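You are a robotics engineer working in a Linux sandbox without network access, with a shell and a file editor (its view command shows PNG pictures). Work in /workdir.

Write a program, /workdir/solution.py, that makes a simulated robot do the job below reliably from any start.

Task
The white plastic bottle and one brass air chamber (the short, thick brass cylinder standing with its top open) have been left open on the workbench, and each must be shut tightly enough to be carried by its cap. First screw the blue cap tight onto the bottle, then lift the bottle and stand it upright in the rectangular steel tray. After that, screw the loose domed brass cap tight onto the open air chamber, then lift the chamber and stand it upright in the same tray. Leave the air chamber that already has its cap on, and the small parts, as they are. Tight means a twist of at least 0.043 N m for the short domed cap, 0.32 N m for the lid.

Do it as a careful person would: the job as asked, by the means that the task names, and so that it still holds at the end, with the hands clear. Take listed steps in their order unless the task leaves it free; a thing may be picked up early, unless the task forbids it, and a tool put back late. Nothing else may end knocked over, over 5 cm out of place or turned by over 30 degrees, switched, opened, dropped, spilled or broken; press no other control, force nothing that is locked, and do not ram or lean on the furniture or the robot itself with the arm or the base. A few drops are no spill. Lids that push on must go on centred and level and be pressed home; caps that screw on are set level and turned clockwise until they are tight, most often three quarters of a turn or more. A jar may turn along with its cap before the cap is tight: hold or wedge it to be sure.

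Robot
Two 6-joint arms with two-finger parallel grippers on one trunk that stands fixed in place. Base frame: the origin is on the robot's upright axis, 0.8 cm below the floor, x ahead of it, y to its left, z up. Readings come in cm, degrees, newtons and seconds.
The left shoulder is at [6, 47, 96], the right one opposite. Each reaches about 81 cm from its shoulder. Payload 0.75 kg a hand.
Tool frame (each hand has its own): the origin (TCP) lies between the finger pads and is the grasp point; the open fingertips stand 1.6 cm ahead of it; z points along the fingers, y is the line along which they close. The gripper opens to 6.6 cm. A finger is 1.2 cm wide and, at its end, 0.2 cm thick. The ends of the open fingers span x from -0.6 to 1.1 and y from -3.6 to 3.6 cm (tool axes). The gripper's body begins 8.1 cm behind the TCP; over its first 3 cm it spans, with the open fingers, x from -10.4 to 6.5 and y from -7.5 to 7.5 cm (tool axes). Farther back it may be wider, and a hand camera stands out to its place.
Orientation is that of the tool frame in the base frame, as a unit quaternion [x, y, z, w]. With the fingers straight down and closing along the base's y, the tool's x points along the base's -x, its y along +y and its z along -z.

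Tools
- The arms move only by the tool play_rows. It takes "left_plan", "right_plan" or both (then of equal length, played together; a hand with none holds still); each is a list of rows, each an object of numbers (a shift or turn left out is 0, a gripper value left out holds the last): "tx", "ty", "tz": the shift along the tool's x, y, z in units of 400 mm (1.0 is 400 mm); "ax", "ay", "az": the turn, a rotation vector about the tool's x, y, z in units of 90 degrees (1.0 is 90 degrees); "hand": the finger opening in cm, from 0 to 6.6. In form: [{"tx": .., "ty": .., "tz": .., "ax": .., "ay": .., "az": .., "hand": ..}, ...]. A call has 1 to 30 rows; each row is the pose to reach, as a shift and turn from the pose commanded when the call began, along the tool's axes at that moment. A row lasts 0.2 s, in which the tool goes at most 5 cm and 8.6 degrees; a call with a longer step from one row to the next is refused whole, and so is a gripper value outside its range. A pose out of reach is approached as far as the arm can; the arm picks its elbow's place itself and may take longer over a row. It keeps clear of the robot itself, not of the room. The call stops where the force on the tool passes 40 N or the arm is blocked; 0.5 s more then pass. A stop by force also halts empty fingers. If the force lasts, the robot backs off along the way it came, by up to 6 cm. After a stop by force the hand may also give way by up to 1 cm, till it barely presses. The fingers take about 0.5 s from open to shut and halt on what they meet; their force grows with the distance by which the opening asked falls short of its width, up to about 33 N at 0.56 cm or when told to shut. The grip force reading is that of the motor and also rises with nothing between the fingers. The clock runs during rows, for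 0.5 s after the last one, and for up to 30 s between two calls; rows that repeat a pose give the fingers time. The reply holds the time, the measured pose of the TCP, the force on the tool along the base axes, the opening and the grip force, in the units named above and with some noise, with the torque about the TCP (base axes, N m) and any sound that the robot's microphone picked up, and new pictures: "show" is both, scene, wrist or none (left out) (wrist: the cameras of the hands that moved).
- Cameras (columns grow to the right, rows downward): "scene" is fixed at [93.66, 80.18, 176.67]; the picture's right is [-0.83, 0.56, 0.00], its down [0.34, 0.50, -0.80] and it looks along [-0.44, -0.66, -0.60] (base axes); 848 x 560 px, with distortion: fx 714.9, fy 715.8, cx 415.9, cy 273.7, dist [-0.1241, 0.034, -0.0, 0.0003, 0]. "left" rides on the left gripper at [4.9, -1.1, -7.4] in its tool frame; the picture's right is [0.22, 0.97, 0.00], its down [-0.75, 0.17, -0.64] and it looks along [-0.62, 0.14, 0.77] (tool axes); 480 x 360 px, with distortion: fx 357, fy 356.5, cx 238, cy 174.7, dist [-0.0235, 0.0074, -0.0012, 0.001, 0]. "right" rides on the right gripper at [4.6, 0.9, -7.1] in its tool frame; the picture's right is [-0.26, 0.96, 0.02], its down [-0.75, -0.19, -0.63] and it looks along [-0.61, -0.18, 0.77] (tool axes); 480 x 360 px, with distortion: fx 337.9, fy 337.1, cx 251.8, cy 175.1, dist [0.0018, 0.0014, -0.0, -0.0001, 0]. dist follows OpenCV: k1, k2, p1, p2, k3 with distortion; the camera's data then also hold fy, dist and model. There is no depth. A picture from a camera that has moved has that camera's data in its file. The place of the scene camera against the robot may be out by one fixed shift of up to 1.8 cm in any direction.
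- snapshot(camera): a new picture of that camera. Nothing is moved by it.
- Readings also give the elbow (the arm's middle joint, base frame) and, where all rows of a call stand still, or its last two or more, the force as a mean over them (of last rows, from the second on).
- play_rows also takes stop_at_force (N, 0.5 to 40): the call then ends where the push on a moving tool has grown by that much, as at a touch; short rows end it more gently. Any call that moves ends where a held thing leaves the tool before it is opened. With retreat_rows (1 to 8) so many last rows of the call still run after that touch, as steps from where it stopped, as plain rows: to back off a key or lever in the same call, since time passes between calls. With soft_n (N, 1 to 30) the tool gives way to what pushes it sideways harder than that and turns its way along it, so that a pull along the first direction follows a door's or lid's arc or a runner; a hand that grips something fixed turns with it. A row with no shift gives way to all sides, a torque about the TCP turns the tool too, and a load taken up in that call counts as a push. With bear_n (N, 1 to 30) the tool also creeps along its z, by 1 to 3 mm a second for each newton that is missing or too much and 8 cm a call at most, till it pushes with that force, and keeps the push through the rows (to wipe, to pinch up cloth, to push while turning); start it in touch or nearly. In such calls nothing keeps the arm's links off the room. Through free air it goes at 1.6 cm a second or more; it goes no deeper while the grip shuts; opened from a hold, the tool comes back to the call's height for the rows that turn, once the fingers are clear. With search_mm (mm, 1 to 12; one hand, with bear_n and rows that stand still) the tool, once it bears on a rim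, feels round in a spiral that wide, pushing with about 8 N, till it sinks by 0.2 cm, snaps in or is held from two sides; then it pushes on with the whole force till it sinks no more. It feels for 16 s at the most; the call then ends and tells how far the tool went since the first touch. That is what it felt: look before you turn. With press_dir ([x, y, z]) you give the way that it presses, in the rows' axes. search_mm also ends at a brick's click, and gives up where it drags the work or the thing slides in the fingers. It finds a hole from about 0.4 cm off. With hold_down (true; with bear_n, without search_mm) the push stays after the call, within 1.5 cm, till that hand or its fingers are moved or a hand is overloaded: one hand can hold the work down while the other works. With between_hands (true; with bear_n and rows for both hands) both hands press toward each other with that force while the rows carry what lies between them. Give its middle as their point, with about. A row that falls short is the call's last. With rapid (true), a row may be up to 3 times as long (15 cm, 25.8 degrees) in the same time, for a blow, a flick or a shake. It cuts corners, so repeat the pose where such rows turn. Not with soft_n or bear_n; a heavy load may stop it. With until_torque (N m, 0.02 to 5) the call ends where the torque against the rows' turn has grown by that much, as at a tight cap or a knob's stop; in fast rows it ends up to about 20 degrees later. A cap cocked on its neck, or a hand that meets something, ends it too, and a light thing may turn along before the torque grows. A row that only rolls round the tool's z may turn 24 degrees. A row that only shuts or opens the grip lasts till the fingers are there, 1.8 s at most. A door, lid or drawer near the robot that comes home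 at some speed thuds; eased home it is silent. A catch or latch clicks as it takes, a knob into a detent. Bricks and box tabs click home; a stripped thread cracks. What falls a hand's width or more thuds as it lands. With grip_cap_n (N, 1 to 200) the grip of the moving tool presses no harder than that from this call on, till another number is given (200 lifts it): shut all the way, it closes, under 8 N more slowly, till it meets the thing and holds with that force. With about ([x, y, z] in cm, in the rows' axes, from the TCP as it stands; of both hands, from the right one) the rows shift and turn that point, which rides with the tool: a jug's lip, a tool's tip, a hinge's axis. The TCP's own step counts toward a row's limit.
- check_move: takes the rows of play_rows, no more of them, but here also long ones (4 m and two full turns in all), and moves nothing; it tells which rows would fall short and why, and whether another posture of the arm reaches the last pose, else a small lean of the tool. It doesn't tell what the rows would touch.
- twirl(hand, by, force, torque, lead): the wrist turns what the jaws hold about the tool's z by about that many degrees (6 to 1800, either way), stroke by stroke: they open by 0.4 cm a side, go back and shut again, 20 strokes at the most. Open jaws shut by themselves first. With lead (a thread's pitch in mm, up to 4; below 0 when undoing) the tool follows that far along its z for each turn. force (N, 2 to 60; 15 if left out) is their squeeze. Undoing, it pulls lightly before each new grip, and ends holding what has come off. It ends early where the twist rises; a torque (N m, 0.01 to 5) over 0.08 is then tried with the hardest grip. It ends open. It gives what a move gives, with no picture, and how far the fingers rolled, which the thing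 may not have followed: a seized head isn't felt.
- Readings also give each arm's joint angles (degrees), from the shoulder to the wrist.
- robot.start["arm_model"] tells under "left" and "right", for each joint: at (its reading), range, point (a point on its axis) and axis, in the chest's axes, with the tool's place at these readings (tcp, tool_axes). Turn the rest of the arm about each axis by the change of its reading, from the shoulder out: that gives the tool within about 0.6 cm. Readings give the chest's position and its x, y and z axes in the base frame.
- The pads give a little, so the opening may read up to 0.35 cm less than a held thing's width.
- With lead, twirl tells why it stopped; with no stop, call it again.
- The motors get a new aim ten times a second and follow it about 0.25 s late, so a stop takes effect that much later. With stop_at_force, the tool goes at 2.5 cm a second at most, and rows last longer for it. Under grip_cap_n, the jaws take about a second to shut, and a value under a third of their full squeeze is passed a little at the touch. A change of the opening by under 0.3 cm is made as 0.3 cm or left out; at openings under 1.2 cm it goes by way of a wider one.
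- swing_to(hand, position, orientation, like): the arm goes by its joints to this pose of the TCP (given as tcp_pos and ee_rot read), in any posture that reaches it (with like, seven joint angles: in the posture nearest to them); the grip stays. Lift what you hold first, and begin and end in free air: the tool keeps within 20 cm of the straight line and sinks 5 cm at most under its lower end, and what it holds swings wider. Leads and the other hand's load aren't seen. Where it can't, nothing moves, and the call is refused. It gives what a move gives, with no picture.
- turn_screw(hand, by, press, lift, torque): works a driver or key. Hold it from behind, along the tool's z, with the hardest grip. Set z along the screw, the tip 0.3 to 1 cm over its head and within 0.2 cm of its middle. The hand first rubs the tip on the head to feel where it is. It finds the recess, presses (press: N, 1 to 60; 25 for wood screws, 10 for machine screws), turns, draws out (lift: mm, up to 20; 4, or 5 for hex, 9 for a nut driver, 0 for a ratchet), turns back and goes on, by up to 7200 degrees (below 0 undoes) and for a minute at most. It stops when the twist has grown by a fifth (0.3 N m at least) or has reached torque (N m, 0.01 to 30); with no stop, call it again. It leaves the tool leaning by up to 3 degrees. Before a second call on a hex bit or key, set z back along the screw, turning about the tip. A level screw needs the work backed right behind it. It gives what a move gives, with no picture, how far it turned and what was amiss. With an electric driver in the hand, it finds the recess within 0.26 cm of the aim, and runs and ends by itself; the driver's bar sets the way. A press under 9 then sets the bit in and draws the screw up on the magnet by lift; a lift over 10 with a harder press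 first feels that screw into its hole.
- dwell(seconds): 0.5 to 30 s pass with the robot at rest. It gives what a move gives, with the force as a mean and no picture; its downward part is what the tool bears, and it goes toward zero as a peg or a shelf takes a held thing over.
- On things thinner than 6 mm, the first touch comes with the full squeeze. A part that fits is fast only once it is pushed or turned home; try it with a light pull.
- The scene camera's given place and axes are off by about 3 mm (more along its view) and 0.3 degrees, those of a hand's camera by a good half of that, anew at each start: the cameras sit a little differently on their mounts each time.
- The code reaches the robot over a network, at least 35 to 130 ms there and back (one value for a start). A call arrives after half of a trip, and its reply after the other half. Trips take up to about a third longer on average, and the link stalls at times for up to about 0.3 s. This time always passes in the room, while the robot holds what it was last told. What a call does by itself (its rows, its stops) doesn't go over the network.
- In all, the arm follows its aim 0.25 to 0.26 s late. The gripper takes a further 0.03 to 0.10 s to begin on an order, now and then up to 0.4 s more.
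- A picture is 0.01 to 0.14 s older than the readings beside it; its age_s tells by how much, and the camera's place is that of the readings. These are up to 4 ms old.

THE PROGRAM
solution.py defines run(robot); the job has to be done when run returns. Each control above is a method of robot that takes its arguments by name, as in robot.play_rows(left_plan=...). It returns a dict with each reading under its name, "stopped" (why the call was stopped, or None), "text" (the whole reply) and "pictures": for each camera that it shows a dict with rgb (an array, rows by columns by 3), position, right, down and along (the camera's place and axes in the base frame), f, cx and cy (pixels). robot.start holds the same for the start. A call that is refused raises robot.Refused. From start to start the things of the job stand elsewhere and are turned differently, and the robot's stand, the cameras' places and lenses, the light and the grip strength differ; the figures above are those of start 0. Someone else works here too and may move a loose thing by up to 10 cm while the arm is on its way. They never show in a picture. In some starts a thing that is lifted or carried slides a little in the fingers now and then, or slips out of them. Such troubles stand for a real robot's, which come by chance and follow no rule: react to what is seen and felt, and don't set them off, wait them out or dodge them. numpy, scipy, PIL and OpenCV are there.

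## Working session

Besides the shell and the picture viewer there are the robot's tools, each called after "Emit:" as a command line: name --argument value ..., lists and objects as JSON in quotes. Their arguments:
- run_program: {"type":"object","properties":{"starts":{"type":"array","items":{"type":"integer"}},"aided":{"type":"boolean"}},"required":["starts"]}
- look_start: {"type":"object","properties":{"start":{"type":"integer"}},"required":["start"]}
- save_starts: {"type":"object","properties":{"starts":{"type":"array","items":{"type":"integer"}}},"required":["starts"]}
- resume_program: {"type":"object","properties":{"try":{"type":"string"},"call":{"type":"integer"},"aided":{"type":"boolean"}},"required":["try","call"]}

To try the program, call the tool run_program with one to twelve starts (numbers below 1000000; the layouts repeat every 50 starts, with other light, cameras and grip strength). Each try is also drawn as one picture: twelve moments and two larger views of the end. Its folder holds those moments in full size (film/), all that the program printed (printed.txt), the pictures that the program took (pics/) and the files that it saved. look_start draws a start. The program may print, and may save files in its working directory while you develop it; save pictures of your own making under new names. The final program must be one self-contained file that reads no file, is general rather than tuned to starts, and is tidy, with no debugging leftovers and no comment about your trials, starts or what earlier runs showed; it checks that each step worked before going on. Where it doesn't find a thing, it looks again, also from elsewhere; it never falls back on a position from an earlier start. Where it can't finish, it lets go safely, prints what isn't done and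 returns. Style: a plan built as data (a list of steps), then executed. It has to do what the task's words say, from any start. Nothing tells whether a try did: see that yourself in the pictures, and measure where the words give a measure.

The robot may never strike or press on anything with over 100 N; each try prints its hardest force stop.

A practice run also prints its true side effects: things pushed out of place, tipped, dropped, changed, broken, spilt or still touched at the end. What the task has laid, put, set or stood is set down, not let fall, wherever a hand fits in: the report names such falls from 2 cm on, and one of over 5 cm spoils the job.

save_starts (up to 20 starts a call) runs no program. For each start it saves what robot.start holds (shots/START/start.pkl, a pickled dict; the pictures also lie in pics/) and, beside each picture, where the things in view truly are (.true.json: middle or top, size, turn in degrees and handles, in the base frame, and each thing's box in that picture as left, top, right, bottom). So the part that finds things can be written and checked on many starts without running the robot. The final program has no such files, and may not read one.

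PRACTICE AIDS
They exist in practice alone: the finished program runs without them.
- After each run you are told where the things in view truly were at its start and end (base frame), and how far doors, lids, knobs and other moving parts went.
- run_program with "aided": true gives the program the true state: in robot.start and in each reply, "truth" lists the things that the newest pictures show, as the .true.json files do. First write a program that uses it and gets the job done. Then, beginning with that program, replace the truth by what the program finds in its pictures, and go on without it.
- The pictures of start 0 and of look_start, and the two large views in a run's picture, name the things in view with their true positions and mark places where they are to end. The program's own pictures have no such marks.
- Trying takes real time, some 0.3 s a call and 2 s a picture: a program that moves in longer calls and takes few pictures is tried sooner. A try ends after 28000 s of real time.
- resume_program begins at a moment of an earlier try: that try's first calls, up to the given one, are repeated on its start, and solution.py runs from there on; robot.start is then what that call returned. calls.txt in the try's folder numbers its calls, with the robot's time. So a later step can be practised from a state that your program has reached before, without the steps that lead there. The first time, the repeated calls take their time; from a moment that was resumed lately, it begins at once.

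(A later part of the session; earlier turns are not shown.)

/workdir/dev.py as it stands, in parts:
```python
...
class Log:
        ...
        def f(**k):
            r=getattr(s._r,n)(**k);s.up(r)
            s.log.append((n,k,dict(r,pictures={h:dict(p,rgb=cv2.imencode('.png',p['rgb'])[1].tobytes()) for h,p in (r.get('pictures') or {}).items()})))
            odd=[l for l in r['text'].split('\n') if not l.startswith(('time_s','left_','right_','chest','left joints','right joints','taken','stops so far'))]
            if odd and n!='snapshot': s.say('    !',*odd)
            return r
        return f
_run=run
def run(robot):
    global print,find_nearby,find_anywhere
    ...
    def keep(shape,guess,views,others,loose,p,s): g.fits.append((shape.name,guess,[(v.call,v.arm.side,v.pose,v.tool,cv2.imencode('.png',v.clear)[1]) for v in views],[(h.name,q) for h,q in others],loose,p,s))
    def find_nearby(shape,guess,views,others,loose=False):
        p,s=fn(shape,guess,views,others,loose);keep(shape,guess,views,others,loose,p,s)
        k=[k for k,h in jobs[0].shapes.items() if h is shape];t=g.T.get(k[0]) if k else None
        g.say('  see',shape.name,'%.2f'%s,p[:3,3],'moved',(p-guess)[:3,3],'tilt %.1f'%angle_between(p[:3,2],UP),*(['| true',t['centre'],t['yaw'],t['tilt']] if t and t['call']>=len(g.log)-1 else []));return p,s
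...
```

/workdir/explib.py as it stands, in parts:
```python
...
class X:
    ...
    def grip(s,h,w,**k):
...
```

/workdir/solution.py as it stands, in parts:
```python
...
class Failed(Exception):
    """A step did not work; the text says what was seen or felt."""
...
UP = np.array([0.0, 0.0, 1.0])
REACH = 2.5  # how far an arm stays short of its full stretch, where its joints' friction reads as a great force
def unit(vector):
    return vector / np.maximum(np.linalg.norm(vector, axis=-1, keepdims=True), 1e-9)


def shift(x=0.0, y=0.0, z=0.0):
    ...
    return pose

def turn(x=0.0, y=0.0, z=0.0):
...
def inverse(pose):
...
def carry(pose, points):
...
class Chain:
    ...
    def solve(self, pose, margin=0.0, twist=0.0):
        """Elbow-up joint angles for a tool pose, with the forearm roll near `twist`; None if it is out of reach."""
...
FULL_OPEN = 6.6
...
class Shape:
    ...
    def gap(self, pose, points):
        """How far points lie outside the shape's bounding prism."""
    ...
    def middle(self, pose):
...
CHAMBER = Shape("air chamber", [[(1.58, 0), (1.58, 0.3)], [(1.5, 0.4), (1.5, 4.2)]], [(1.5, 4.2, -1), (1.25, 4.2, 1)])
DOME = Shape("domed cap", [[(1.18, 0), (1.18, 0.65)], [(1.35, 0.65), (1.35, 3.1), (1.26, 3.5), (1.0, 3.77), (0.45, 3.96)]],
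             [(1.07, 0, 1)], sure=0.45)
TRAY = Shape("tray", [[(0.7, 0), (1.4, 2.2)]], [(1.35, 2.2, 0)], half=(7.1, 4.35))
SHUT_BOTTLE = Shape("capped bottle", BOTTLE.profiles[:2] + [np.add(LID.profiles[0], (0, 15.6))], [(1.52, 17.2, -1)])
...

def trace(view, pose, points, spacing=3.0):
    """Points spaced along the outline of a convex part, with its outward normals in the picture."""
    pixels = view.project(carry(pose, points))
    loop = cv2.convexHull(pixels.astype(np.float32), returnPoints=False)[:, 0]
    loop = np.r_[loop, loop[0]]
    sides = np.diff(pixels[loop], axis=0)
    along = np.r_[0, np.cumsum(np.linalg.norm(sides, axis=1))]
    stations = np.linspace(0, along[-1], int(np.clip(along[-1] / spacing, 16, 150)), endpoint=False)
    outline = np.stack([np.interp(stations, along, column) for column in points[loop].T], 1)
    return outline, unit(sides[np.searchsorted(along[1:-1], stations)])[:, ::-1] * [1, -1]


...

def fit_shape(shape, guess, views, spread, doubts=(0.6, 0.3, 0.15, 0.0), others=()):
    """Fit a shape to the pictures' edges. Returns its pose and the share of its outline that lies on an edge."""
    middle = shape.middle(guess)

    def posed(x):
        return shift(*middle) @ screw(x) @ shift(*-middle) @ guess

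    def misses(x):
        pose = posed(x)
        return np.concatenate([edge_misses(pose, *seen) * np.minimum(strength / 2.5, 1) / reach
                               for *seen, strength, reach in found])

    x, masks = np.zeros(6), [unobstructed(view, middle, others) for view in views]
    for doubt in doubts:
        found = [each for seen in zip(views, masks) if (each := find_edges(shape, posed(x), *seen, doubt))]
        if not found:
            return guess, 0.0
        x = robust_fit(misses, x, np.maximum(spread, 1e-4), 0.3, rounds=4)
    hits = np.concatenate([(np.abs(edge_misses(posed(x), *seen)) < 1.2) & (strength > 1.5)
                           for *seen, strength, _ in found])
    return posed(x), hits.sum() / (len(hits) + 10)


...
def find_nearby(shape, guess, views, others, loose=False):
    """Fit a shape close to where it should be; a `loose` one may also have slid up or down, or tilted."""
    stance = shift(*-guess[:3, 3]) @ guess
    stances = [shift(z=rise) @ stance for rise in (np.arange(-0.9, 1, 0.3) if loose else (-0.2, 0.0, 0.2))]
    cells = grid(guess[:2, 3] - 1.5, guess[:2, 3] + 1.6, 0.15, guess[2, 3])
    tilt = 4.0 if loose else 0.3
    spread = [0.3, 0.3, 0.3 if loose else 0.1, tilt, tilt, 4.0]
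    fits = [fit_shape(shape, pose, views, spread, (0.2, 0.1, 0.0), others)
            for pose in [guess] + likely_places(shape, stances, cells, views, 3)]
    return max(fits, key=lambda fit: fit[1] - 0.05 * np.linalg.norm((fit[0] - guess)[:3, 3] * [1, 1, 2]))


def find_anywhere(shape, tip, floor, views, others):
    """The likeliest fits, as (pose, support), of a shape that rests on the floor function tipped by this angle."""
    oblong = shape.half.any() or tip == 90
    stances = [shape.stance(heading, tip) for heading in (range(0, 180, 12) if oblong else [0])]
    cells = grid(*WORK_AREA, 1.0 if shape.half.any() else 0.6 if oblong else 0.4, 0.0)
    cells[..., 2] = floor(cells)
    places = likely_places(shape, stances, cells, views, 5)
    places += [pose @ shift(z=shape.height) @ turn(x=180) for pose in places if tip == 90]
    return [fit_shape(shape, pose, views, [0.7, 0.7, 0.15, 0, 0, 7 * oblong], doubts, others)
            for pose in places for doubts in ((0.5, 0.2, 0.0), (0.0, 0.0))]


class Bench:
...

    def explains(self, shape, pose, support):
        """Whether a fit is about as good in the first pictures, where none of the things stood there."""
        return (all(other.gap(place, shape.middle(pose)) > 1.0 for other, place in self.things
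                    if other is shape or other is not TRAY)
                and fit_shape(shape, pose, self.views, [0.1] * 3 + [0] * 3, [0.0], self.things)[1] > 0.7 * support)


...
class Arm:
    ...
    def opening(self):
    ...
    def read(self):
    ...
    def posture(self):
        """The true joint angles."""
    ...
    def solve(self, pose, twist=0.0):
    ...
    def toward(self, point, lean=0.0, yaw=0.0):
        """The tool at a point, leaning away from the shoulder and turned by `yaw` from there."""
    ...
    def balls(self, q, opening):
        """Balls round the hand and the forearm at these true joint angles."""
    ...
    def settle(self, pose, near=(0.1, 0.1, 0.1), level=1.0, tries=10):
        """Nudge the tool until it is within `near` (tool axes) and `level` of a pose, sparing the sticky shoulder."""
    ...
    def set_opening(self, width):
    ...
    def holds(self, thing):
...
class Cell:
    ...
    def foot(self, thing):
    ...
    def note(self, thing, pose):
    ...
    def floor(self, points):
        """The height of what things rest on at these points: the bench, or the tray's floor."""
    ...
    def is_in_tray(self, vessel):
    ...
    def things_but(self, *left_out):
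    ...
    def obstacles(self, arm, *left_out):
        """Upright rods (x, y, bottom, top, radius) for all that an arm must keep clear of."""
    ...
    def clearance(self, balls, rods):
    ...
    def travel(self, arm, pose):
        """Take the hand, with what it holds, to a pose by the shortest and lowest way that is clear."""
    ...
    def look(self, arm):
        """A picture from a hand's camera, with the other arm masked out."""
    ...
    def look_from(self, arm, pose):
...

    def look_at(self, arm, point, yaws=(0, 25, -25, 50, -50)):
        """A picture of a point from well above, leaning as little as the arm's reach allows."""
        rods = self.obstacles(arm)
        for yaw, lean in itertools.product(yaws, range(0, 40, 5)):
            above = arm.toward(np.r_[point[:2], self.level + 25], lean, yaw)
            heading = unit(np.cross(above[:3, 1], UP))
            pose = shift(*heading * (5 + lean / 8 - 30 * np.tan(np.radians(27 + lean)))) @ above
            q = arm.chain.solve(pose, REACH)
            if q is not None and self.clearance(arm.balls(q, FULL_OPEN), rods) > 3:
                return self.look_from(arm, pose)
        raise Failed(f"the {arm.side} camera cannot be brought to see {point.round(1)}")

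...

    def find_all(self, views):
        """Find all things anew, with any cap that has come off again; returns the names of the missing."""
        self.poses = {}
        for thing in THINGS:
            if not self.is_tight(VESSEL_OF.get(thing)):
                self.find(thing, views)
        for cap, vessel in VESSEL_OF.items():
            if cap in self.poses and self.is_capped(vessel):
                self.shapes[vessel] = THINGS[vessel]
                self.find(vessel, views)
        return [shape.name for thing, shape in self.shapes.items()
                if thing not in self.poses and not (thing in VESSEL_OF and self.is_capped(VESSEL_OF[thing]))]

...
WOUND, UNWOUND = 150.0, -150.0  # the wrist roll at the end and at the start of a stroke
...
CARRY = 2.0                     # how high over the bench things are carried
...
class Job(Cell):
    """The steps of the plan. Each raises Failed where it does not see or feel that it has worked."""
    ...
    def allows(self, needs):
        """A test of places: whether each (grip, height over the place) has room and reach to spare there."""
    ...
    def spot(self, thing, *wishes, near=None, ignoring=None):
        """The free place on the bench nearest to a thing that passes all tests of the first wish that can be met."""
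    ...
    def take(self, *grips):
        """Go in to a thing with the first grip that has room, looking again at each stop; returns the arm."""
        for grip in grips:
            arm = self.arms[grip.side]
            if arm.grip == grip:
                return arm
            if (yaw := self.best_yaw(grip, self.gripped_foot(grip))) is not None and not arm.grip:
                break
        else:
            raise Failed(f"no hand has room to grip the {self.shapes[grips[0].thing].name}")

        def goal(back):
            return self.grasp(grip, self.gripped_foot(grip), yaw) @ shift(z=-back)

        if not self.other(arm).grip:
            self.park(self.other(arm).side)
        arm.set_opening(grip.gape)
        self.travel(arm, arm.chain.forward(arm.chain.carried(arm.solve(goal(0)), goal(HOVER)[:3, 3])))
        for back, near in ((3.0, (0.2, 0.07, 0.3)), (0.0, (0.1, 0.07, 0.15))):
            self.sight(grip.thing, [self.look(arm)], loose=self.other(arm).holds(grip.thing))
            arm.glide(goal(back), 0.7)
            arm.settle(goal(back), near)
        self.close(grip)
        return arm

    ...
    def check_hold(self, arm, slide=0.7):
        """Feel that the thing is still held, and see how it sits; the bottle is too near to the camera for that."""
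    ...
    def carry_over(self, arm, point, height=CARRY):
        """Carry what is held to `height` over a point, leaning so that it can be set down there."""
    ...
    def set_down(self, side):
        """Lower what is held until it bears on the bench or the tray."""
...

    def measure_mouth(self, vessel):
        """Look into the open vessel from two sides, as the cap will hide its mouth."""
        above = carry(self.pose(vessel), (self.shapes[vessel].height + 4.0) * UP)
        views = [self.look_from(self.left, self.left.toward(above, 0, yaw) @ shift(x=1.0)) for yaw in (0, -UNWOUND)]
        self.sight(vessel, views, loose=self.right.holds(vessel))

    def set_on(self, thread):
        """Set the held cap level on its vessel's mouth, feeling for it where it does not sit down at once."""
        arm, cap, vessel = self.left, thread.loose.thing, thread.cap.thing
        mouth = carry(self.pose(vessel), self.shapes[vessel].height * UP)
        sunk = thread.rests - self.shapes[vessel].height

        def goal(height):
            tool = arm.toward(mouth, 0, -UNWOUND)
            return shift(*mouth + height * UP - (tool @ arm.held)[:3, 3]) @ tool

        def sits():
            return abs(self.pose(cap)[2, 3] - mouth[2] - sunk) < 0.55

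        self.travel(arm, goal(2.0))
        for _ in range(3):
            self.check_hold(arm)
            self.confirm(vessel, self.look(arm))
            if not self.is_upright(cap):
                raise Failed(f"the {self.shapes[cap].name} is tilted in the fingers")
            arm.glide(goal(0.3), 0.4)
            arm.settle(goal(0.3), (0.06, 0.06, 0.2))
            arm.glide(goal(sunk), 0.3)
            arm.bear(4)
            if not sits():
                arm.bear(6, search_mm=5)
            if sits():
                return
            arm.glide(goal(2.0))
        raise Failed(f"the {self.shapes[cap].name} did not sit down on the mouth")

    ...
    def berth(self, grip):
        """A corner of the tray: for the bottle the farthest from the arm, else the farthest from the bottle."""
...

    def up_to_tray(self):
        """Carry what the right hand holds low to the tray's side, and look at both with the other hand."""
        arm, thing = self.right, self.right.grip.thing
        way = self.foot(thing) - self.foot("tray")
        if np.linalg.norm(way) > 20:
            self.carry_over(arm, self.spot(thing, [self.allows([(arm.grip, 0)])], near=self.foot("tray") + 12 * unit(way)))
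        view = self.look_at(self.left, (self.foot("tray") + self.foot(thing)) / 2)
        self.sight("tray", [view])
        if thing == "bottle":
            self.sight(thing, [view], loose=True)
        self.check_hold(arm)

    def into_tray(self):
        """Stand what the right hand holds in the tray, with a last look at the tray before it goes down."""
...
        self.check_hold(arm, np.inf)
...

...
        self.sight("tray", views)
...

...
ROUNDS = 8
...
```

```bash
        """Stand what the right hand holds in the tray, with a last look at the tray before it goes down."""
        arm, tray = self.right, self.pose("tray")
        self.carry_over(arm, corner := self.berth(arm.grip), TRAY.height + 1.2)
        self.check_hold(arm, np.inf)
        self.sight("tray", [self.look_at(self.left, self.foot("tray"))])
        if np.linalg.norm(carry(self.pose("tray") @ inverse(tray), corner) - corner) > 0.6:
            self.carry_over(arm, self.berth(arm.grip), TRAY.height + 1.2)
        self.set_down("right")

    def check_in_tray(self, *vessels):
        """See that the vessels stand upright on the tray's floor."""
        views = [self.look_at(self.right, self.foot("tray")), self.look(self.left)]
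        self.sight("tray", views)
        for vessel in vessels:
            self.sight(vessel, views[:1], loose=True)
            if not self.is_in_tray(vessel):
                raise Failed(f"the {self.shapes[vessel].name} does not stand upright in the tray")

    def put_away(self, side):
        """Set what a hand bears down at the nearest free place."""
        arm = self.arms[side]
        thing = arm.grip.thing
        aloft = self.foot(thing)[2] > self.floor(self.foot(thing)) + 0.4
        supported = self.other(arm).holds(thing) and not self.other(arm).has_lost_hold()
        if aloft and not supported and arm.opening() > 1.0:
            self.carry_over(arm, self.spot(thing, [self.allows([(arm.grip, CARRY)])]))
            self.set_down(side)

    def rise(self, side):
        """Take a hand straight up, over whatever may have come to stand round it."""
        arm = self.arms[side]
        above = np.r_[arm.tool()[:2, 3], self.level + 27]
        if arm.tool()[2, 3] < above[2] - 4:
            self.travel(arm, arm.chain.forward(arm.chain.carried(arm.posture(), above)))

    def leave(self):
        """Set down what is still held and take the hands away."""
        sides = sorted(self.arms, key=lambda side: self.arms[side].grip != CHAMBER_BODY)
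        steps = [(step, side) for side in sides if self.arms[side].grip for step in (self.put_away, self.let_go)]
        for step, side in steps + [(step, side) for side in self.arms for step in (self.rise, self.park)]:
            try:
                step(side)
            except Failed as failure:
                print(f"while taking the hands away: {failure}")


E
cat > src/90_plan.py <<'E'
# ---------------------------------------------------------------- the plan

class Stage(NamedTuple):
    aim: str
    reached: tuple  # a test of the job's state, with its arguments
    steps: list


PLAN = [
    Stage("set the blue cap on the bottle", (Job.is_capped, "bottle"), [
        (Job.stand_up, BOTTLE_BODY),
        (Job.stand_up, LID_THREAD.loose),
        (Job.arrange,),
        (Job.measure_mouth, "bottle"),
        (Job.take, LID_THREAD.loose),
        (Job.lift, "left"),
        (Job.set_on, LID_THREAD),
        (Job.start_thread, LID_THREAD)]),
    Stage("screw the blue cap tight", (Job.is_tight, "bottle"), [
        (Job.take, BOTTLE_BODY),
        (Job.take, LID_THREAD.cap),
        (Job.tighten, LID_THREAD),
        (Job.let_go, "left"),
        (Job.park, "left")]),
    Stage("stand the bottle in the tray", (Job.is_in_tray, "bottle"), [
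        (Job.stand_up, BOTTLE_BODY),
        (Job.take, BOTTLE_BODY),
        (Job.lift, "right"),
        (Job.up_to_tray,),
        (Job.into_tray,),
        (Job.let_go, "right"),
        (Job.check_in_tray, "bottle"),
        (Job.park, "right")]),
    Stage("set the domed cap on the air chamber", (Job.is_capped, "chamber"), [
        (Job.stand_up, CHAMBER_CARRY),
        (Job.stand_up, DOME_THREAD.loose),
        (Job.bring, CHAMBER_CARRY, ROOM_TO_TURN),
        (Job.bring, DOME_THREAD.loose, [(DOME_THREAD.loose, 0)]),
        (Job.measure_mouth, "chamber"),
        (Job.take, DOME_THREAD.loose),
        (Job.lift, "left"),
        (Job.set_on, DOME_THREAD),
        (Job.start_thread, DOME_THREAD),
        (Job.run_down, DOME_THREAD, 5)]),
    Stage("screw the domed cap tight", (Job.is_tight, "chamber"), [
        (Job.stand_up, CHAMBER_CARRY),
        (Job.take, DOME_THREAD.cap),
        (Job.lift, "left"),
        (Job.hold_out,),
        (Job.take, CHAMBER_BODY),
        (Job.tighten, DOME_THREAD),
        (Job.let_go, "right"),
        (Job.set_down, "left"),
        (Job.let_go, "left")]),
    Stage("stand the air chamber in the tray", (Job.is_in_tray, "chamber"), [
        (Job.stand_up, CHAMBER_CARRY),
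        (Job.bring, CHAMBER_CARRY, [(CHAMBER_CARRY, 0)]),
        (Job.take, CHAMBER_CARRY),
        (Job.lift, "right"),
        (Job.up_to_tray,),
        (Job.into_tray,),
        (Job.let_go, "right"),
        (Job.check_in_tray, "chamber", "bottle")]),
]
ROUNDS = 8


def perform(job, step, *arguments):
    return step(job, *arguments)


def stages_left(job):
    return [stage for stage in PLAN if not perform(job, *stage.reached)]


def run(robot):
    """Look, and work through the stages that are left; after a failed step, put things down and look anew."""
    job = Job(robot)
    for _ in range(ROUNDS):
        try:
            job.survey()
            for stage in stages_left(job):
                for step in stage.steps:
                    perform(job, *step)
            return
        except Failed as failure:
            print(failure)
        finally:
            job.leave()
    print("not done: " + "; ".join(stage.aim for stage in stages_left(job) or PLAN[-1:]))
E
python3 - <<'E'
s=open('/workdir/src/90_plan.py').read()
s=s.replace("PLAN = [\n","ROOM_TO_TURN = [(DOME_THREAD.cap._replace(yaws=(yaw,)), 0.5) for yaw in (150, 60, -30, -120)]\n\nPLAN = [\n",1)
open('/workdir/src/90_plan.py','w').write(s)
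d=open('/workdir/dev.py').read()
d=d.replace("'survey search take lift carry_over set_down let_go set_on regrip tighten'","'survey take lift carry_over set_down let_go set_on start_thread regrip tighten leave'")
d=d.replace("for _,steps in PLAN:","for _,_,steps in PLAN:")
i=d.index("    def find_anywhere");j=d.index("    try: _run")
d=d[:i]+'''    def find_anywhere(shape,tip,floor,views,others):
        r=sorted(fa(shape,tip,floor,views,others),key=lambda f:-f[1]);keep(shape,r[0][0],views,others,None,*r[0]);u=[f for f in r if np.linalg.norm(f[0][:3,3]-r[0][0][:3,3])>1]
        g.say('  find',shape.name,tip,*['%s %.2f'%(shape.middle(p)[:2].round(1),s) for p,s in r[:1]+u[:1]]);return r
    fd=Cell.find
    def find(self,thing,views):
        fd(self,thing,views);t=g.T.get(thing);p=self.poses.get(thing)
        g.lines[-1]+=' => %s | true %s %s'%('-' if p is None else '%s %.0f'%(self.foot(thing)[:2].round(1),angle_between(p[:3,2],UP)),t and t['centre'],t and t['tilt'])
    Cell.find=find
    if 'inject' in globals(): inject(g)
'''+d[j:]
d=d.replace("j.bench and vars(j.bench)","j.bench and {k:v for k,v in vars(j.bench).items() if k not in('views','things')}")
d=d.replace("'taken'))]","'taken','stops so far'))]")
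open('/workdir/dev.py','w').write(d)
E
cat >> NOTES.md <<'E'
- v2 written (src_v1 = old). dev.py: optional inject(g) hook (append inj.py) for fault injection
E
cat src/*.py dev.py > solution.py && python3 -c "import solution" && awk 'length>120{print FILENAME": "FNR}' src/*.py; grep -h "set_on" runs/016_*/trace.txt | grep " r\[" | grep -o "roll[-0-9]* op3" | tr '\n' ' '
```

```text
src/50_shapes.py: 48
src/80_job.py: 361
roll116 op3 roll112 op3 roll150 op3 roll115 op3 roll128 op3 roll112 op3 roll115 op3 roll125 op3 roll116 op3 
```

Emit:
run_program --starts '[8,14]' --aided true

```text
start 8: the program ran to its end; ended at 1086 s after 656 calls; force stops 0; side effects: none; picture: runs/017_start8/film.png
truly, at the start (base frame, cm): bottle of cleaning concentrate middle [33.9, -11.8, 97.3], turned 68.0 degrees; parts tray top [37.5, -33.6, 89.3], turned -34.0 degrees; air chamber middle [45.9, 17.5, 91.0], turned -110.0 degrees; steel parts tray middle [37.5, -33.6, 90.0], turned -34.0 degrees; parts scale tare button middle [35.6, 68.5, 90.8], slid to -0.0 (shut 0.0, open 0.2); short domed cap middle [42.4, 23.5, 90.8], turned -94.0 degrees; lid middle [38.5, 8.7, 89.7], turned -94.0 degrees; knurled ring nut middle [55.5, -7.0, 89.3], turned -45.0 degrees; clamp lever middle [59.3, -43.5, 109.9], turned to 0.0 degrees (shut 0.0, open 90.0); wire basket middle [60.0, 45.4, 93.5], turned -94.0 degrees; clamp ram middle [57.1, -45.6, 105.9], slid to 0.0 (shut 0.0, open 3.2); parts scale middle [44.5, 73.4, 89.8], turned -94.0 degrees; short burner tube middle [60.1, -16.8, 89.5], turned 78.0 degrees; burner tube middle [60.6, -15.4, 89.5], turned 71.0 degrees; threaded pipe nipple middle [57.8, -2.8, 89.5], turned -83.0 degrees; burner tube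 middle [61.4, -13.9, 89.5], turned -98.0 degrees
truly, at the end (base frame, cm): bottle of cleaning concentrate middle [38.3, -19.8, 97.3], turned 51.0 degrees; parts tray top [37.5, -33.6, 89.3], turned -34.0 degrees; air chamber middle [45.9, 17.5, 91.0], turned -110.0 degrees; lid middle [38.3, -19.8, 105.2], turned 88.0 degrees; steel parts tray middle [37.5, -33.6, 90.0], turned -34.0 degrees; clamp ram middle [57.1, -45.6, 105.9], slid to 0.0 (shut 0.0, open 3.2); clamp lever middle [59.3, -43.5, 109.9], turned to 0.0 degrees (shut 0.0, open 90.0); short domed cap middle [42.4, 23.5, 90.8], turned -94.0 degrees; hand pump middle [55.5, -55.5, 101.2], slid to -0.0 (shut 0.0, open 4.0); sealing pad middle [57.1, -45.6, 99.2], slid to -0.0 (shut 0.0, open 1.3); vent button middle [54.8, -51.0, 92.1], slid to -0.0 (shut 0.0, open 0.4); lid of the wax tin middle [50.0, -64.2, 90.8], turned -94.0 degrees; tin of wax middle [50.0, -64.2, 90.0], turned -94.0 degrees
truly, parts that move: parts scale tare button slides from 0 (shut) to 2 (open) mm: -0 at the start, -0 to -0 on the way, -0 at the end; clamp lever turns from 0 (shut) to 90 (open) degrees: 0 at the start, 0 to 0 on the way, 0 at the end; clamp ram slides from 0 (shut) to 32 (open) mm: 0 at the start, 0 to 0 on the way, 0 at the end; hand pump slides from 0 (shut) to 40 (open) mm: -0 at the start, -0 to -0 on the way, -0 at the end; sealing pad slides from 0 (shut) to 13 (open) mm: -0 at the start, -0 to -0 on the way, -0 at the end; vent button slides from 0 (shut) to 4 (open) mm: -0 at the start, -0 to -0 on the way, -0 at the end; cleaner timer turns from 0 (shut) to 270 (open) degrees: 0 at the start, 0 to 0 on the way, 0 at the end
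123 capped bottle: tight at 0.59 N m
133 the tray is not seen where it should be
206 the tray is not seen where it should be
283 the tray is not seen where it should be
354 the tray is not seen where it should be
428 the tray is not seen where it should be
500 the tray is not seen where it should be
572 the tray is not seen where it should be
647 the tray is not seen where it should be
656 not done: stand the bottle in the tray; set the domed cap on the air chamber; screw the domed cap tight; stand the air chamber in the tray

start 14: the program ran to its end; ended at 1090 s after 669 calls; force stops 0; side effects: none; picture: runs/017_start14/film.png
truly, at the start (base frame, cm): bottle of cleaning concentrate middle [33.1, 12.7, 97.4], turned 6.0 degrees; parts tray top [47.9, -13.4, 89.4], turned -105.0 degrees; air chamber middle [47.6, 16.8, 91.1], turned -65.0 degrees; hand pump middle [54.7, -50.2, 101.3], slid to -0.0 (shut 0.0, open 4.0); clamp ram middle [56.8, -40.4, 106.0], slid to 0.0 (shut 0.0, open 3.2); clamp lever middle [59.1, -38.4, 110.0], turned to 0.0 degrees (shut 0.0, open 90.0); short domed cap middle [45.6, 29.3, 91.0], turned -96.0 degrees; sealing pad middle [56.8, -40.4, 99.3], slid to -0.0 (shut 0.0, open 1.3); lid of the wax tin middle [48.7, -58.6, 90.9], turned -96.0 degrees; lid middle [40.9, 14.7, 89.8], turned -96.0 degrees; vent button middle [54.2, -45.6, 92.2], slid to -0.0 (shut 0.0, open 0.4); tin of wax middle [48.7, -58.6, 90.1], turned -96.0 degrees; gauge needle middle [61.7, -48.8, 99.3], turned to -0.0 degrees (shut 0.0, open 275.0); brass wire wheel middle [62.6, -69.2, 102.5], turned to 0.0 degrees (shut 0.0, open 360.0); threaded pipe nipple middle [57.6, 12.6, 89.6], turned -83.0 degrees; brass tube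 brush middle [33.8, -83.9, 89.7], turned -104.0 degrees
truly, at the end (base frame, cm): bottle of cleaning concentrate middle [45.4, 3.4, 97.4], turned -32.0 degrees; parts tray top [47.9, -13.4, 89.4], turned -105.0 degrees; air chamber middle [47.6, 16.8, 91.1], turned -65.0 degrees; clamp ram middle [56.8, -40.4, 106.0], slid to 0.0 (shut 0.0, open 3.2); short domed cap middle [45.6, 29.3, 91.0], turned -96.0 degrees; hand pump middle [54.7, -50.2, 101.3], slid to -0.0 (shut 0.0, open 4.0); clamp lever middle [59.1, -38.4, 110.0], turned to 0.0 degrees (shut 0.0, open 90.0); sealing pad middle [56.8, -40.4, 99.3], slid to -0.0 (shut 0.0, open 1.3); lid of the wax tin middle [48.7, -58.6, 90.9], turned -96.0 degrees; vent button middle [54.2, -45.6, 92.2], slid to -0.0 (shut 0.0, open 0.4); tin of wax middle [48.7, -58.6, 90.1], turned -96.0 degrees; gauge needle middle [61.7, -48.8, 99.3], turned to -0.0 degrees (shut 0.0, open 275.0)
truly, parts that move: hand pump slides from 0 (shut) to 40 (open) mm: -0 at the start, -0 to -0 on the way, -0 at the end; clamp ram slides from 0 (shut) to 32 (open) mm: 0 at the start, 0 to 0 on the way, 0 at the end; clamp lever turns from 0 (shut) to 90 (open) degrees: 0 at the start, 0 to 0 on the way, 0 at the end; sealing pad slides from 0 (shut) to 13 (open) mm: -0 at the start, -0 to -0 on the way, -0 at the end; vent button slides from 0 (shut) to 4 (open) mm: -0 at the start, -0 to -0 on the way, -0 at the end; gauge needle turns from 0 (shut) to 275 (open) degrees: -0 at the start, -0 to -0 on the way, -0 at the end; brass wire wheel turns from 0 (shut) to 360 (open) degrees: 0 at the start, 0 to 0 on the way, 0 at the end; cleaner timer turns from 0 (shut) to 270 (open) degrees: 0 at the start, 0 to 0 on the way, 0 at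 the end
135 capped bottle: tight at 0.64 N m
144 the tray is not seen where it should be
219 the tray is not seen where it should be
291 the tray is not seen where it should be
366 the tray is not seen where it should be
439 the tray is not seen where it should be
511 the tray is not seen where it should be
583 the tray is not seen where it should be
660 the tray is not seen where it should be
669 not done: stand the bottle in the tray; set the domed cap on the air chamber; screw the domed cap tight; stand the air chamber in the tray
```

```bash
cd /workdir && export OMP_NUM_THREADS=1 OPENBLAS_NUM_THREADS=1; awk '$1>=85 && $1<=135' runs/017_start8/trace.txt | grep -v "lift\|blue cap 0\|let_go" | cut -c1-128; grep "find" runs/017_start8/trace.txt | sed -n 6,15p | cut -c1-120;  grep -h "!" runs/017_*/trace.txt | grep -v "torque grew" | cut -c1-200 | head -3; python3 t_show.py v/a.png 400 2 017_start8:133f 017_start14:144f
```

```text
85 carry_over right [33.5 12.  89. ] -> r[ 33.6   12.18 101.1 ] roll-0 op6.03  t133
87 set_down right -> r[33.93 12.14 99.2 ] roll1 op6.03  t136
94   see bottle 0.63 [33.91 12.29 89.07] moved [-0.01  0.25  0.05] tilt 1.3 | true [33.9, 12.0, 97.3] 79.0 1
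102 take left/lid -> l[51.62 17.67 90.99] roll-24 op2.99  r[33.97 12.13 99.19] roll1 op6.03  t167
113 set_on . -> l[ 33.84  12.   106.8 ] roll-144 op2.99  r[33.99 12.12 99.13] roll0 op6.03  t186
114     ! stopped in row 28 (left hand): the torque grew by the amount asked; the commanded pose is now the measured one
114 start_thread . -> l[ 33.82  12.14 106.44] roll117 op3.01  r[34.01 12.11 99.12] roll0 op6.03  t192
119 regrip left/bottle -> l[ 33.8   12.02 106.53] roll-144 op2.99  r[33.99 12.12 99.11] roll0 op6.03  t200
120     ! stopped in row 3 (left hand): the torque grew by the amount asked; the commanded pose is now the measured one [-139 -0
123 ## capped bottle: tight at 0.59 N m
123 tighten . -> l[ 33.79  12.01 106.53] roll-136 op2.99  r[33.98 12.14 99.09] roll0 op6.03  t204
130 carry_over right [ 38.  -19.5  89. ] -> r[ 38.02 -19.61 101.44] roll1 op6.03  t224
133   see tray 0.41 [ 37.36 -33.56  88.97] moved [ 0.05 -0.29 -0.02] tilt 0.1 | true [37.5, -33.6, 90.0] -34.0 0
133 ## the tray is not seen where it should be
134 carry_over right [ 37.9 -19.6  89. ] -> r[ 38.   -19.63 100.95] roll1 op6.03  t228
193   find capped bottle 0 [ 37.8 -19.5] 0.73 [ 69.8 -47.1] 0.34
193   find capped bottle 90 [60.3 38.6] 0.49 [67.5 43.8] 0.45
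193   find capped bottle 180 [70.7 42.3] 0.52 [64.5 38. ] 0.44 => [ 37.8 -19.5] 0 | true [37.9, -19.8, 97.3] 0
193   find tray 0 [ 37.3 -33.3] 0.78 [61.5 41.2] 0.47 => [ 37.3 -33.3] 0 | true [37.5, -33.6, 90.0] 0
193   find air chamber 0 [45.7 17.7] 0.86 [64.  37.3] 0.50
193   find air chamber 90 [ 72.8 -14.9] 0.52 [ 72.7 -15.2] 0.44
193   find air chamber 180 [45.7 17.7] 0.77 [63.7 37.2] 0.56 => [45.7 17.7] 0 | true [45.9, 17.5, 91.0] 0
193   find domed cap 0 [42.3 23.6] 0.68 [45.8 17.4] 0.63
193   find domed cap 90 [ 72.  -16.2] 0.57 [ 60.9 -11.9] 0.56
193   find domed cap 180 [66.8  9. ] 0.53 [ 71.9 -12.8] 0.47 => [42.3 23.6] 0 | true [42.4, 23.5, 90.8] 0
```

View /workdir/v/a.png

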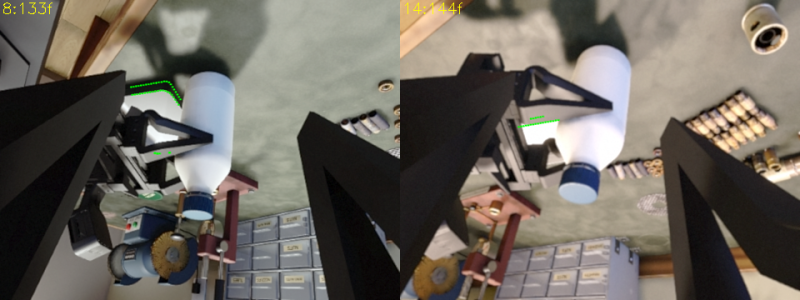

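```bash
cd /workdir && cat > ed.py <<'E'
import glob
def _f(k): return glob.glob(f'/workdir/src/{k}*.py')[0] if k[0].isdigit() else '/workdir/'+k
def sub(k,a,b,n=1):
    s=open(_f(k)).read();assert s.count(a)>=1,(k,a);open(_f(k),'w').write(s.replace(a,b) if n==0 else s.replace(a,b,n))
def between(k,a,b,new):
    s=open(_f(k)).read();i=s.index(a);j=s.index(b,i) if b else len(s);open(_f(k),'w').write(s[:i]+new+s[j:])
E
python3 - <<'E'
from ed import *
sub('50','''def trace(view''','''class Fit(NamedTuple):
    pose: np.ndarray
    support: float   # the share of the visible outline that lies on an edge
    evidence: float  # how many more points of it do than chance would give


def trace(view''')
sub('50','''[(1.18, 0), (1.18, 0.65)], [(1.35, 0.65), (1.35, 3.1), (1.26, 3.5), (1.0, 3.77), (0.45, 3.96)]],
''','''[(1.18, 0), (1.18, 0.65)],
                           [(1.35, 0.65), (1.35, 3.1), (1.26, 3.5), (1.0, 3.77), (0.45, 3.96)]],
''')
sub('50',"Fit a shape to the pictures' edges. Returns its pose and the share of its outline that lies on an edge.","Fit a shape to the pictures' edges, which are sought within each of the `doubts` in turn.")
sub('50',"doubts=(0.6, 0.3, 0.15, 0.0), others=()","doubts, others")
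sub('50',"return guess, 0.0","return Fit(guess, 0.0, -np.inf)")
sub('50',"return posed(x), hits.sum() / (len(hits) + 10)","return Fit(posed(x), hits.sum() / (len(hits) + 10), hits.sum() - 0.42 * len(hits))")
sub('55',"fit[1] - 0.05 * np.linalg.norm((fit[0] - guess)","fit.support - 0.05 * np.linalg.norm((fit.pose - guess)")
sub('55',"The likeliest fits, as (pose, support), of a shape that rests on the floor function tipped by this angle.","The likeliest fits of a shape that is tipped by this angle and rests at the height that `floor` gives.")
between('55',"    def explains",None,'''    def explains(self, shape, fit):
        """Whether a fit is about as good in the first pictures, where none of the things stood there."""
        if any(other.gap(place, shape.middle(fit.pose)) < 1.0 for other, place in self.things
               if other is shape or other is not TRAY):
            return False
        before = fit_shape(shape, fit.pose, self.views, [0.1, 0.1, 0.1, 0, 0, 0], [0.0], self.things)
        return before.support > 0.7 * fit.support


''')
between('70',"    def look_at","    def find_all",'''    def viewpoints(self, arm, thing):
        """Poses for looking at a thing from well above, the one from which most of it shows first."""
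        other, rods, found = self.other(arm), self.obstacles(arm), []
        targets = carry(self.pose(thing), self.shapes[thing].cloud)
        screens = np.concatenate([other.balls(other.posture(), other.opening())]
                                 + [np.insert(carry(pose, shape.cloud), 3, 0, 1)
                                    for shape, pose in self.things_but(thing)])
        for yaw, lean in itertools.product(range(-80, 81, 20), range(0, 40, 5)):
            above = arm.toward(np.r_[self.foot(thing)[:2], self.level + 25], lean, yaw)
            heading = unit(np.cross(above[:3, 1], UP))
            pose = shift(*heading * (5 + lean / 8 - 30 * np.tan(np.radians(27 + lean)))) @ above
            q = arm.chain.solve(pose, REACH + 1)
            if q is not None and self.clearance(arm.balls(q, FULL_OPEN), rods) > 3:
                eye = (pose @ arm.mount)[:3, 3]
                lines = np.linspace(eye, targets, 40)[:-2]
                blocked = (cdist(lines.reshape(-1, 3), screens[:, :3]) < screens[:, 3] + 1).any(1)
                found.append((blocked.reshape(lines.shape[:2]).any(0).mean() + lean / 120 + abs(yaw) / 1000, pose))
        return [pose for _, pose in sorted(found, key=lambda each: each[0])]

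    def sees(self, thing, view, loose=False):
        """Whether a picture shows a thing about where it should be; if so, its pose is refined."""
        shape = self.shapes[thing]
        fit = find_nearby(shape, self.pose(thing), [view], self.things_but(thing), loose)
        if fit.support > shape.sure:
            self.note(thing, fit.pose)
        return fit.support > shape.sure

    def sight(self, arm, thing, loose=False):
        """Refine a thing's pose from where the hand is."""
        if not self.sees(thing, self.look(arm), loose):
            raise Failed(f"the {self.shapes[thing].name} is not seen where it should be")

    def inspect(self, arm, thing, loose=False):
        """Refine a thing's pose from above, trying further viewpoints where one does not show it."""
        arm.set_opening(FULL_OPEN)
        if not any(self.sees(thing, self.look_from(arm, pose), loose) for pose in self.viewpoints(arm, thing)[:5:2]):
            raise Failed(f"the {self.shapes[thing].name} is not seen from above where it should be")

    def confirm(self, arm, thing):
        """Check that a thing still stands where it was measured."""
        shape, spread = self.shapes[thing], [0.15, 0.15, 0.1, 0.5, 0.5, 0.5]
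        fit = fit_shape(shape, self.pose(thing), [self.look(arm)], spread, (0.3, 0.1, 0.0), self.things_but(thing))
        if fit.support < 0.45:
            raise Failed(f"the {shape.name} is no longer where it was")

    def find(self, thing, views):
        """Find a thing anywhere in these pictures; once the work has begun it may also have fallen over."""
        self.poses.pop(thing, None)
        shape, others = self.shapes[thing], self.things_but()
        tips = (0, 90, 180) if self.bench and shape is not TRAY else (0,)
        fits = [fit for tip in tips for fit in find_anywhere(shape, tip, self.floor, views, others)]
        for fit in sorted(fits, key=lambda fit: -fit.evidence):
            taken = any(other.gap(place, shape.middle(fit.pose)) < 0.5 for other, place in others
                        if TRAY not in (shape, other))
            if fit.support > shape.sure and not taken and not (self.bench and self.bench.explains(shape, fit)):
                self.poses[thing] = fit.pose
                return

''')
sub('80',"self.sight(grip.thing, [self.look(arm)]","self.sight(arm, grip.thing",0)
sub('80',"self.confirm(vessel, self.look(arm))","self.confirm(arm, vessel)")
between('80',"    def measure_mouth","    def set_on",'''    def measure_mouth(self, vessel):
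        """Look into the open vessel in the posture in which it will be capped, as the cap will hide its mouth."""
        above = carry(self.pose(vessel), (self.shapes[vessel].height + 4.0) * UP)
        self.travel(self.left, pose := self.left.toward(above, 0, -UNWOUND) @ shift(x=0.7))
        self.left.settle(pose, (0.4, 0.4, 0.5), 2.0)
        self.sight(self.left, vessel, loose=self.right.holds(vessel))

''')
between('80',"    def up_to_tray","    def put_away",'''    def up_to_tray(self):
        """Carry what the right hand holds low to the tray's side, and see that it has not slid on the way."""
        arm, thing, tray = self.right, self.right.grip.thing, self.foot("tray")
        way = self.foot(thing) - tray
        if np.linalg.norm(way) > 20:
            point = self.spot(thing, [self.allows([(arm.grip, CARRY)])], near=tray + 12 * unit(way))
            self.carry_over(arm, point, TRAY.height + 0.4)
        if thing == "bottle":
            self.inspect(self.left, thing, loose=True)
        self.check_hold(arm)

    def into_tray(self):
        """Stand what the right hand holds in the tray, with a last look at the tray before it goes down."""
        arm, tray = self.right, self.pose("tray")
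        self.carry_over(arm, corner := self.berth(arm.grip), TRAY.height + 1.0)
        self.check_hold(arm, np.inf)
        self.inspect(self.left, "tray")
        if np.linalg.norm(carry(self.pose("tray") @ inverse(tray), corner) - corner) > 0.6:
            self.carry_over(arm, self.berth(arm.grip), TRAY.height + 1.0)
        self.set_down("right")

    def check_in_tray(self, *vessels):
        """See that the vessels stand upright on the tray's floor."""
        self.inspect(self.right, "tray")
        for vessel in vessels:
            self.inspect(self.right, vessel, loose=True)
            if not self.is_in_tray(vessel):
                raise Failed(f"the {self.shapes[vessel].name} does not stand upright in the tray")

''')
sub('55',"np.arange(-0.9, 1, 0.3) if loose","np.arange(-2.1, 1, 0.3) if loose")
sub('90','''        (Job.into_tray,),
''','''        (Job.into_tray,),
        (Job.park, "left"),
''',0)
d='dev.py'
sub(d,"p,s=fn(shape,guess,views,others,loose);","r=fn(shape,guess,views,others,loose);p,s,_=r;")
sub(d,"else []));return p,s","else []));return r")
sub(d,"key=lambda f:-f[1]);keep(shape,r[0][0],views,others,None,*r[0])","key=lambda f:-f[2]);keep(shape,r[0][0],views,others,None,*r[0][:2])")
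sub(d,"'%s %.2f'%(shape.middle(p)[:2].round(1),s) for p,s in","'%s %.2f %.0f'%(shape.middle(p)[:2].round(1),s,e) for p,s,e in")
sub(d,"_run=run\n","_run=run;ROUNDS=4\n")
E
cat src/*.py dev.py > solution.py && python3 -c "import solution" && awk 'length>120{print FILENAME": "FNR}' src/*.py
```

```text
(no output)
```

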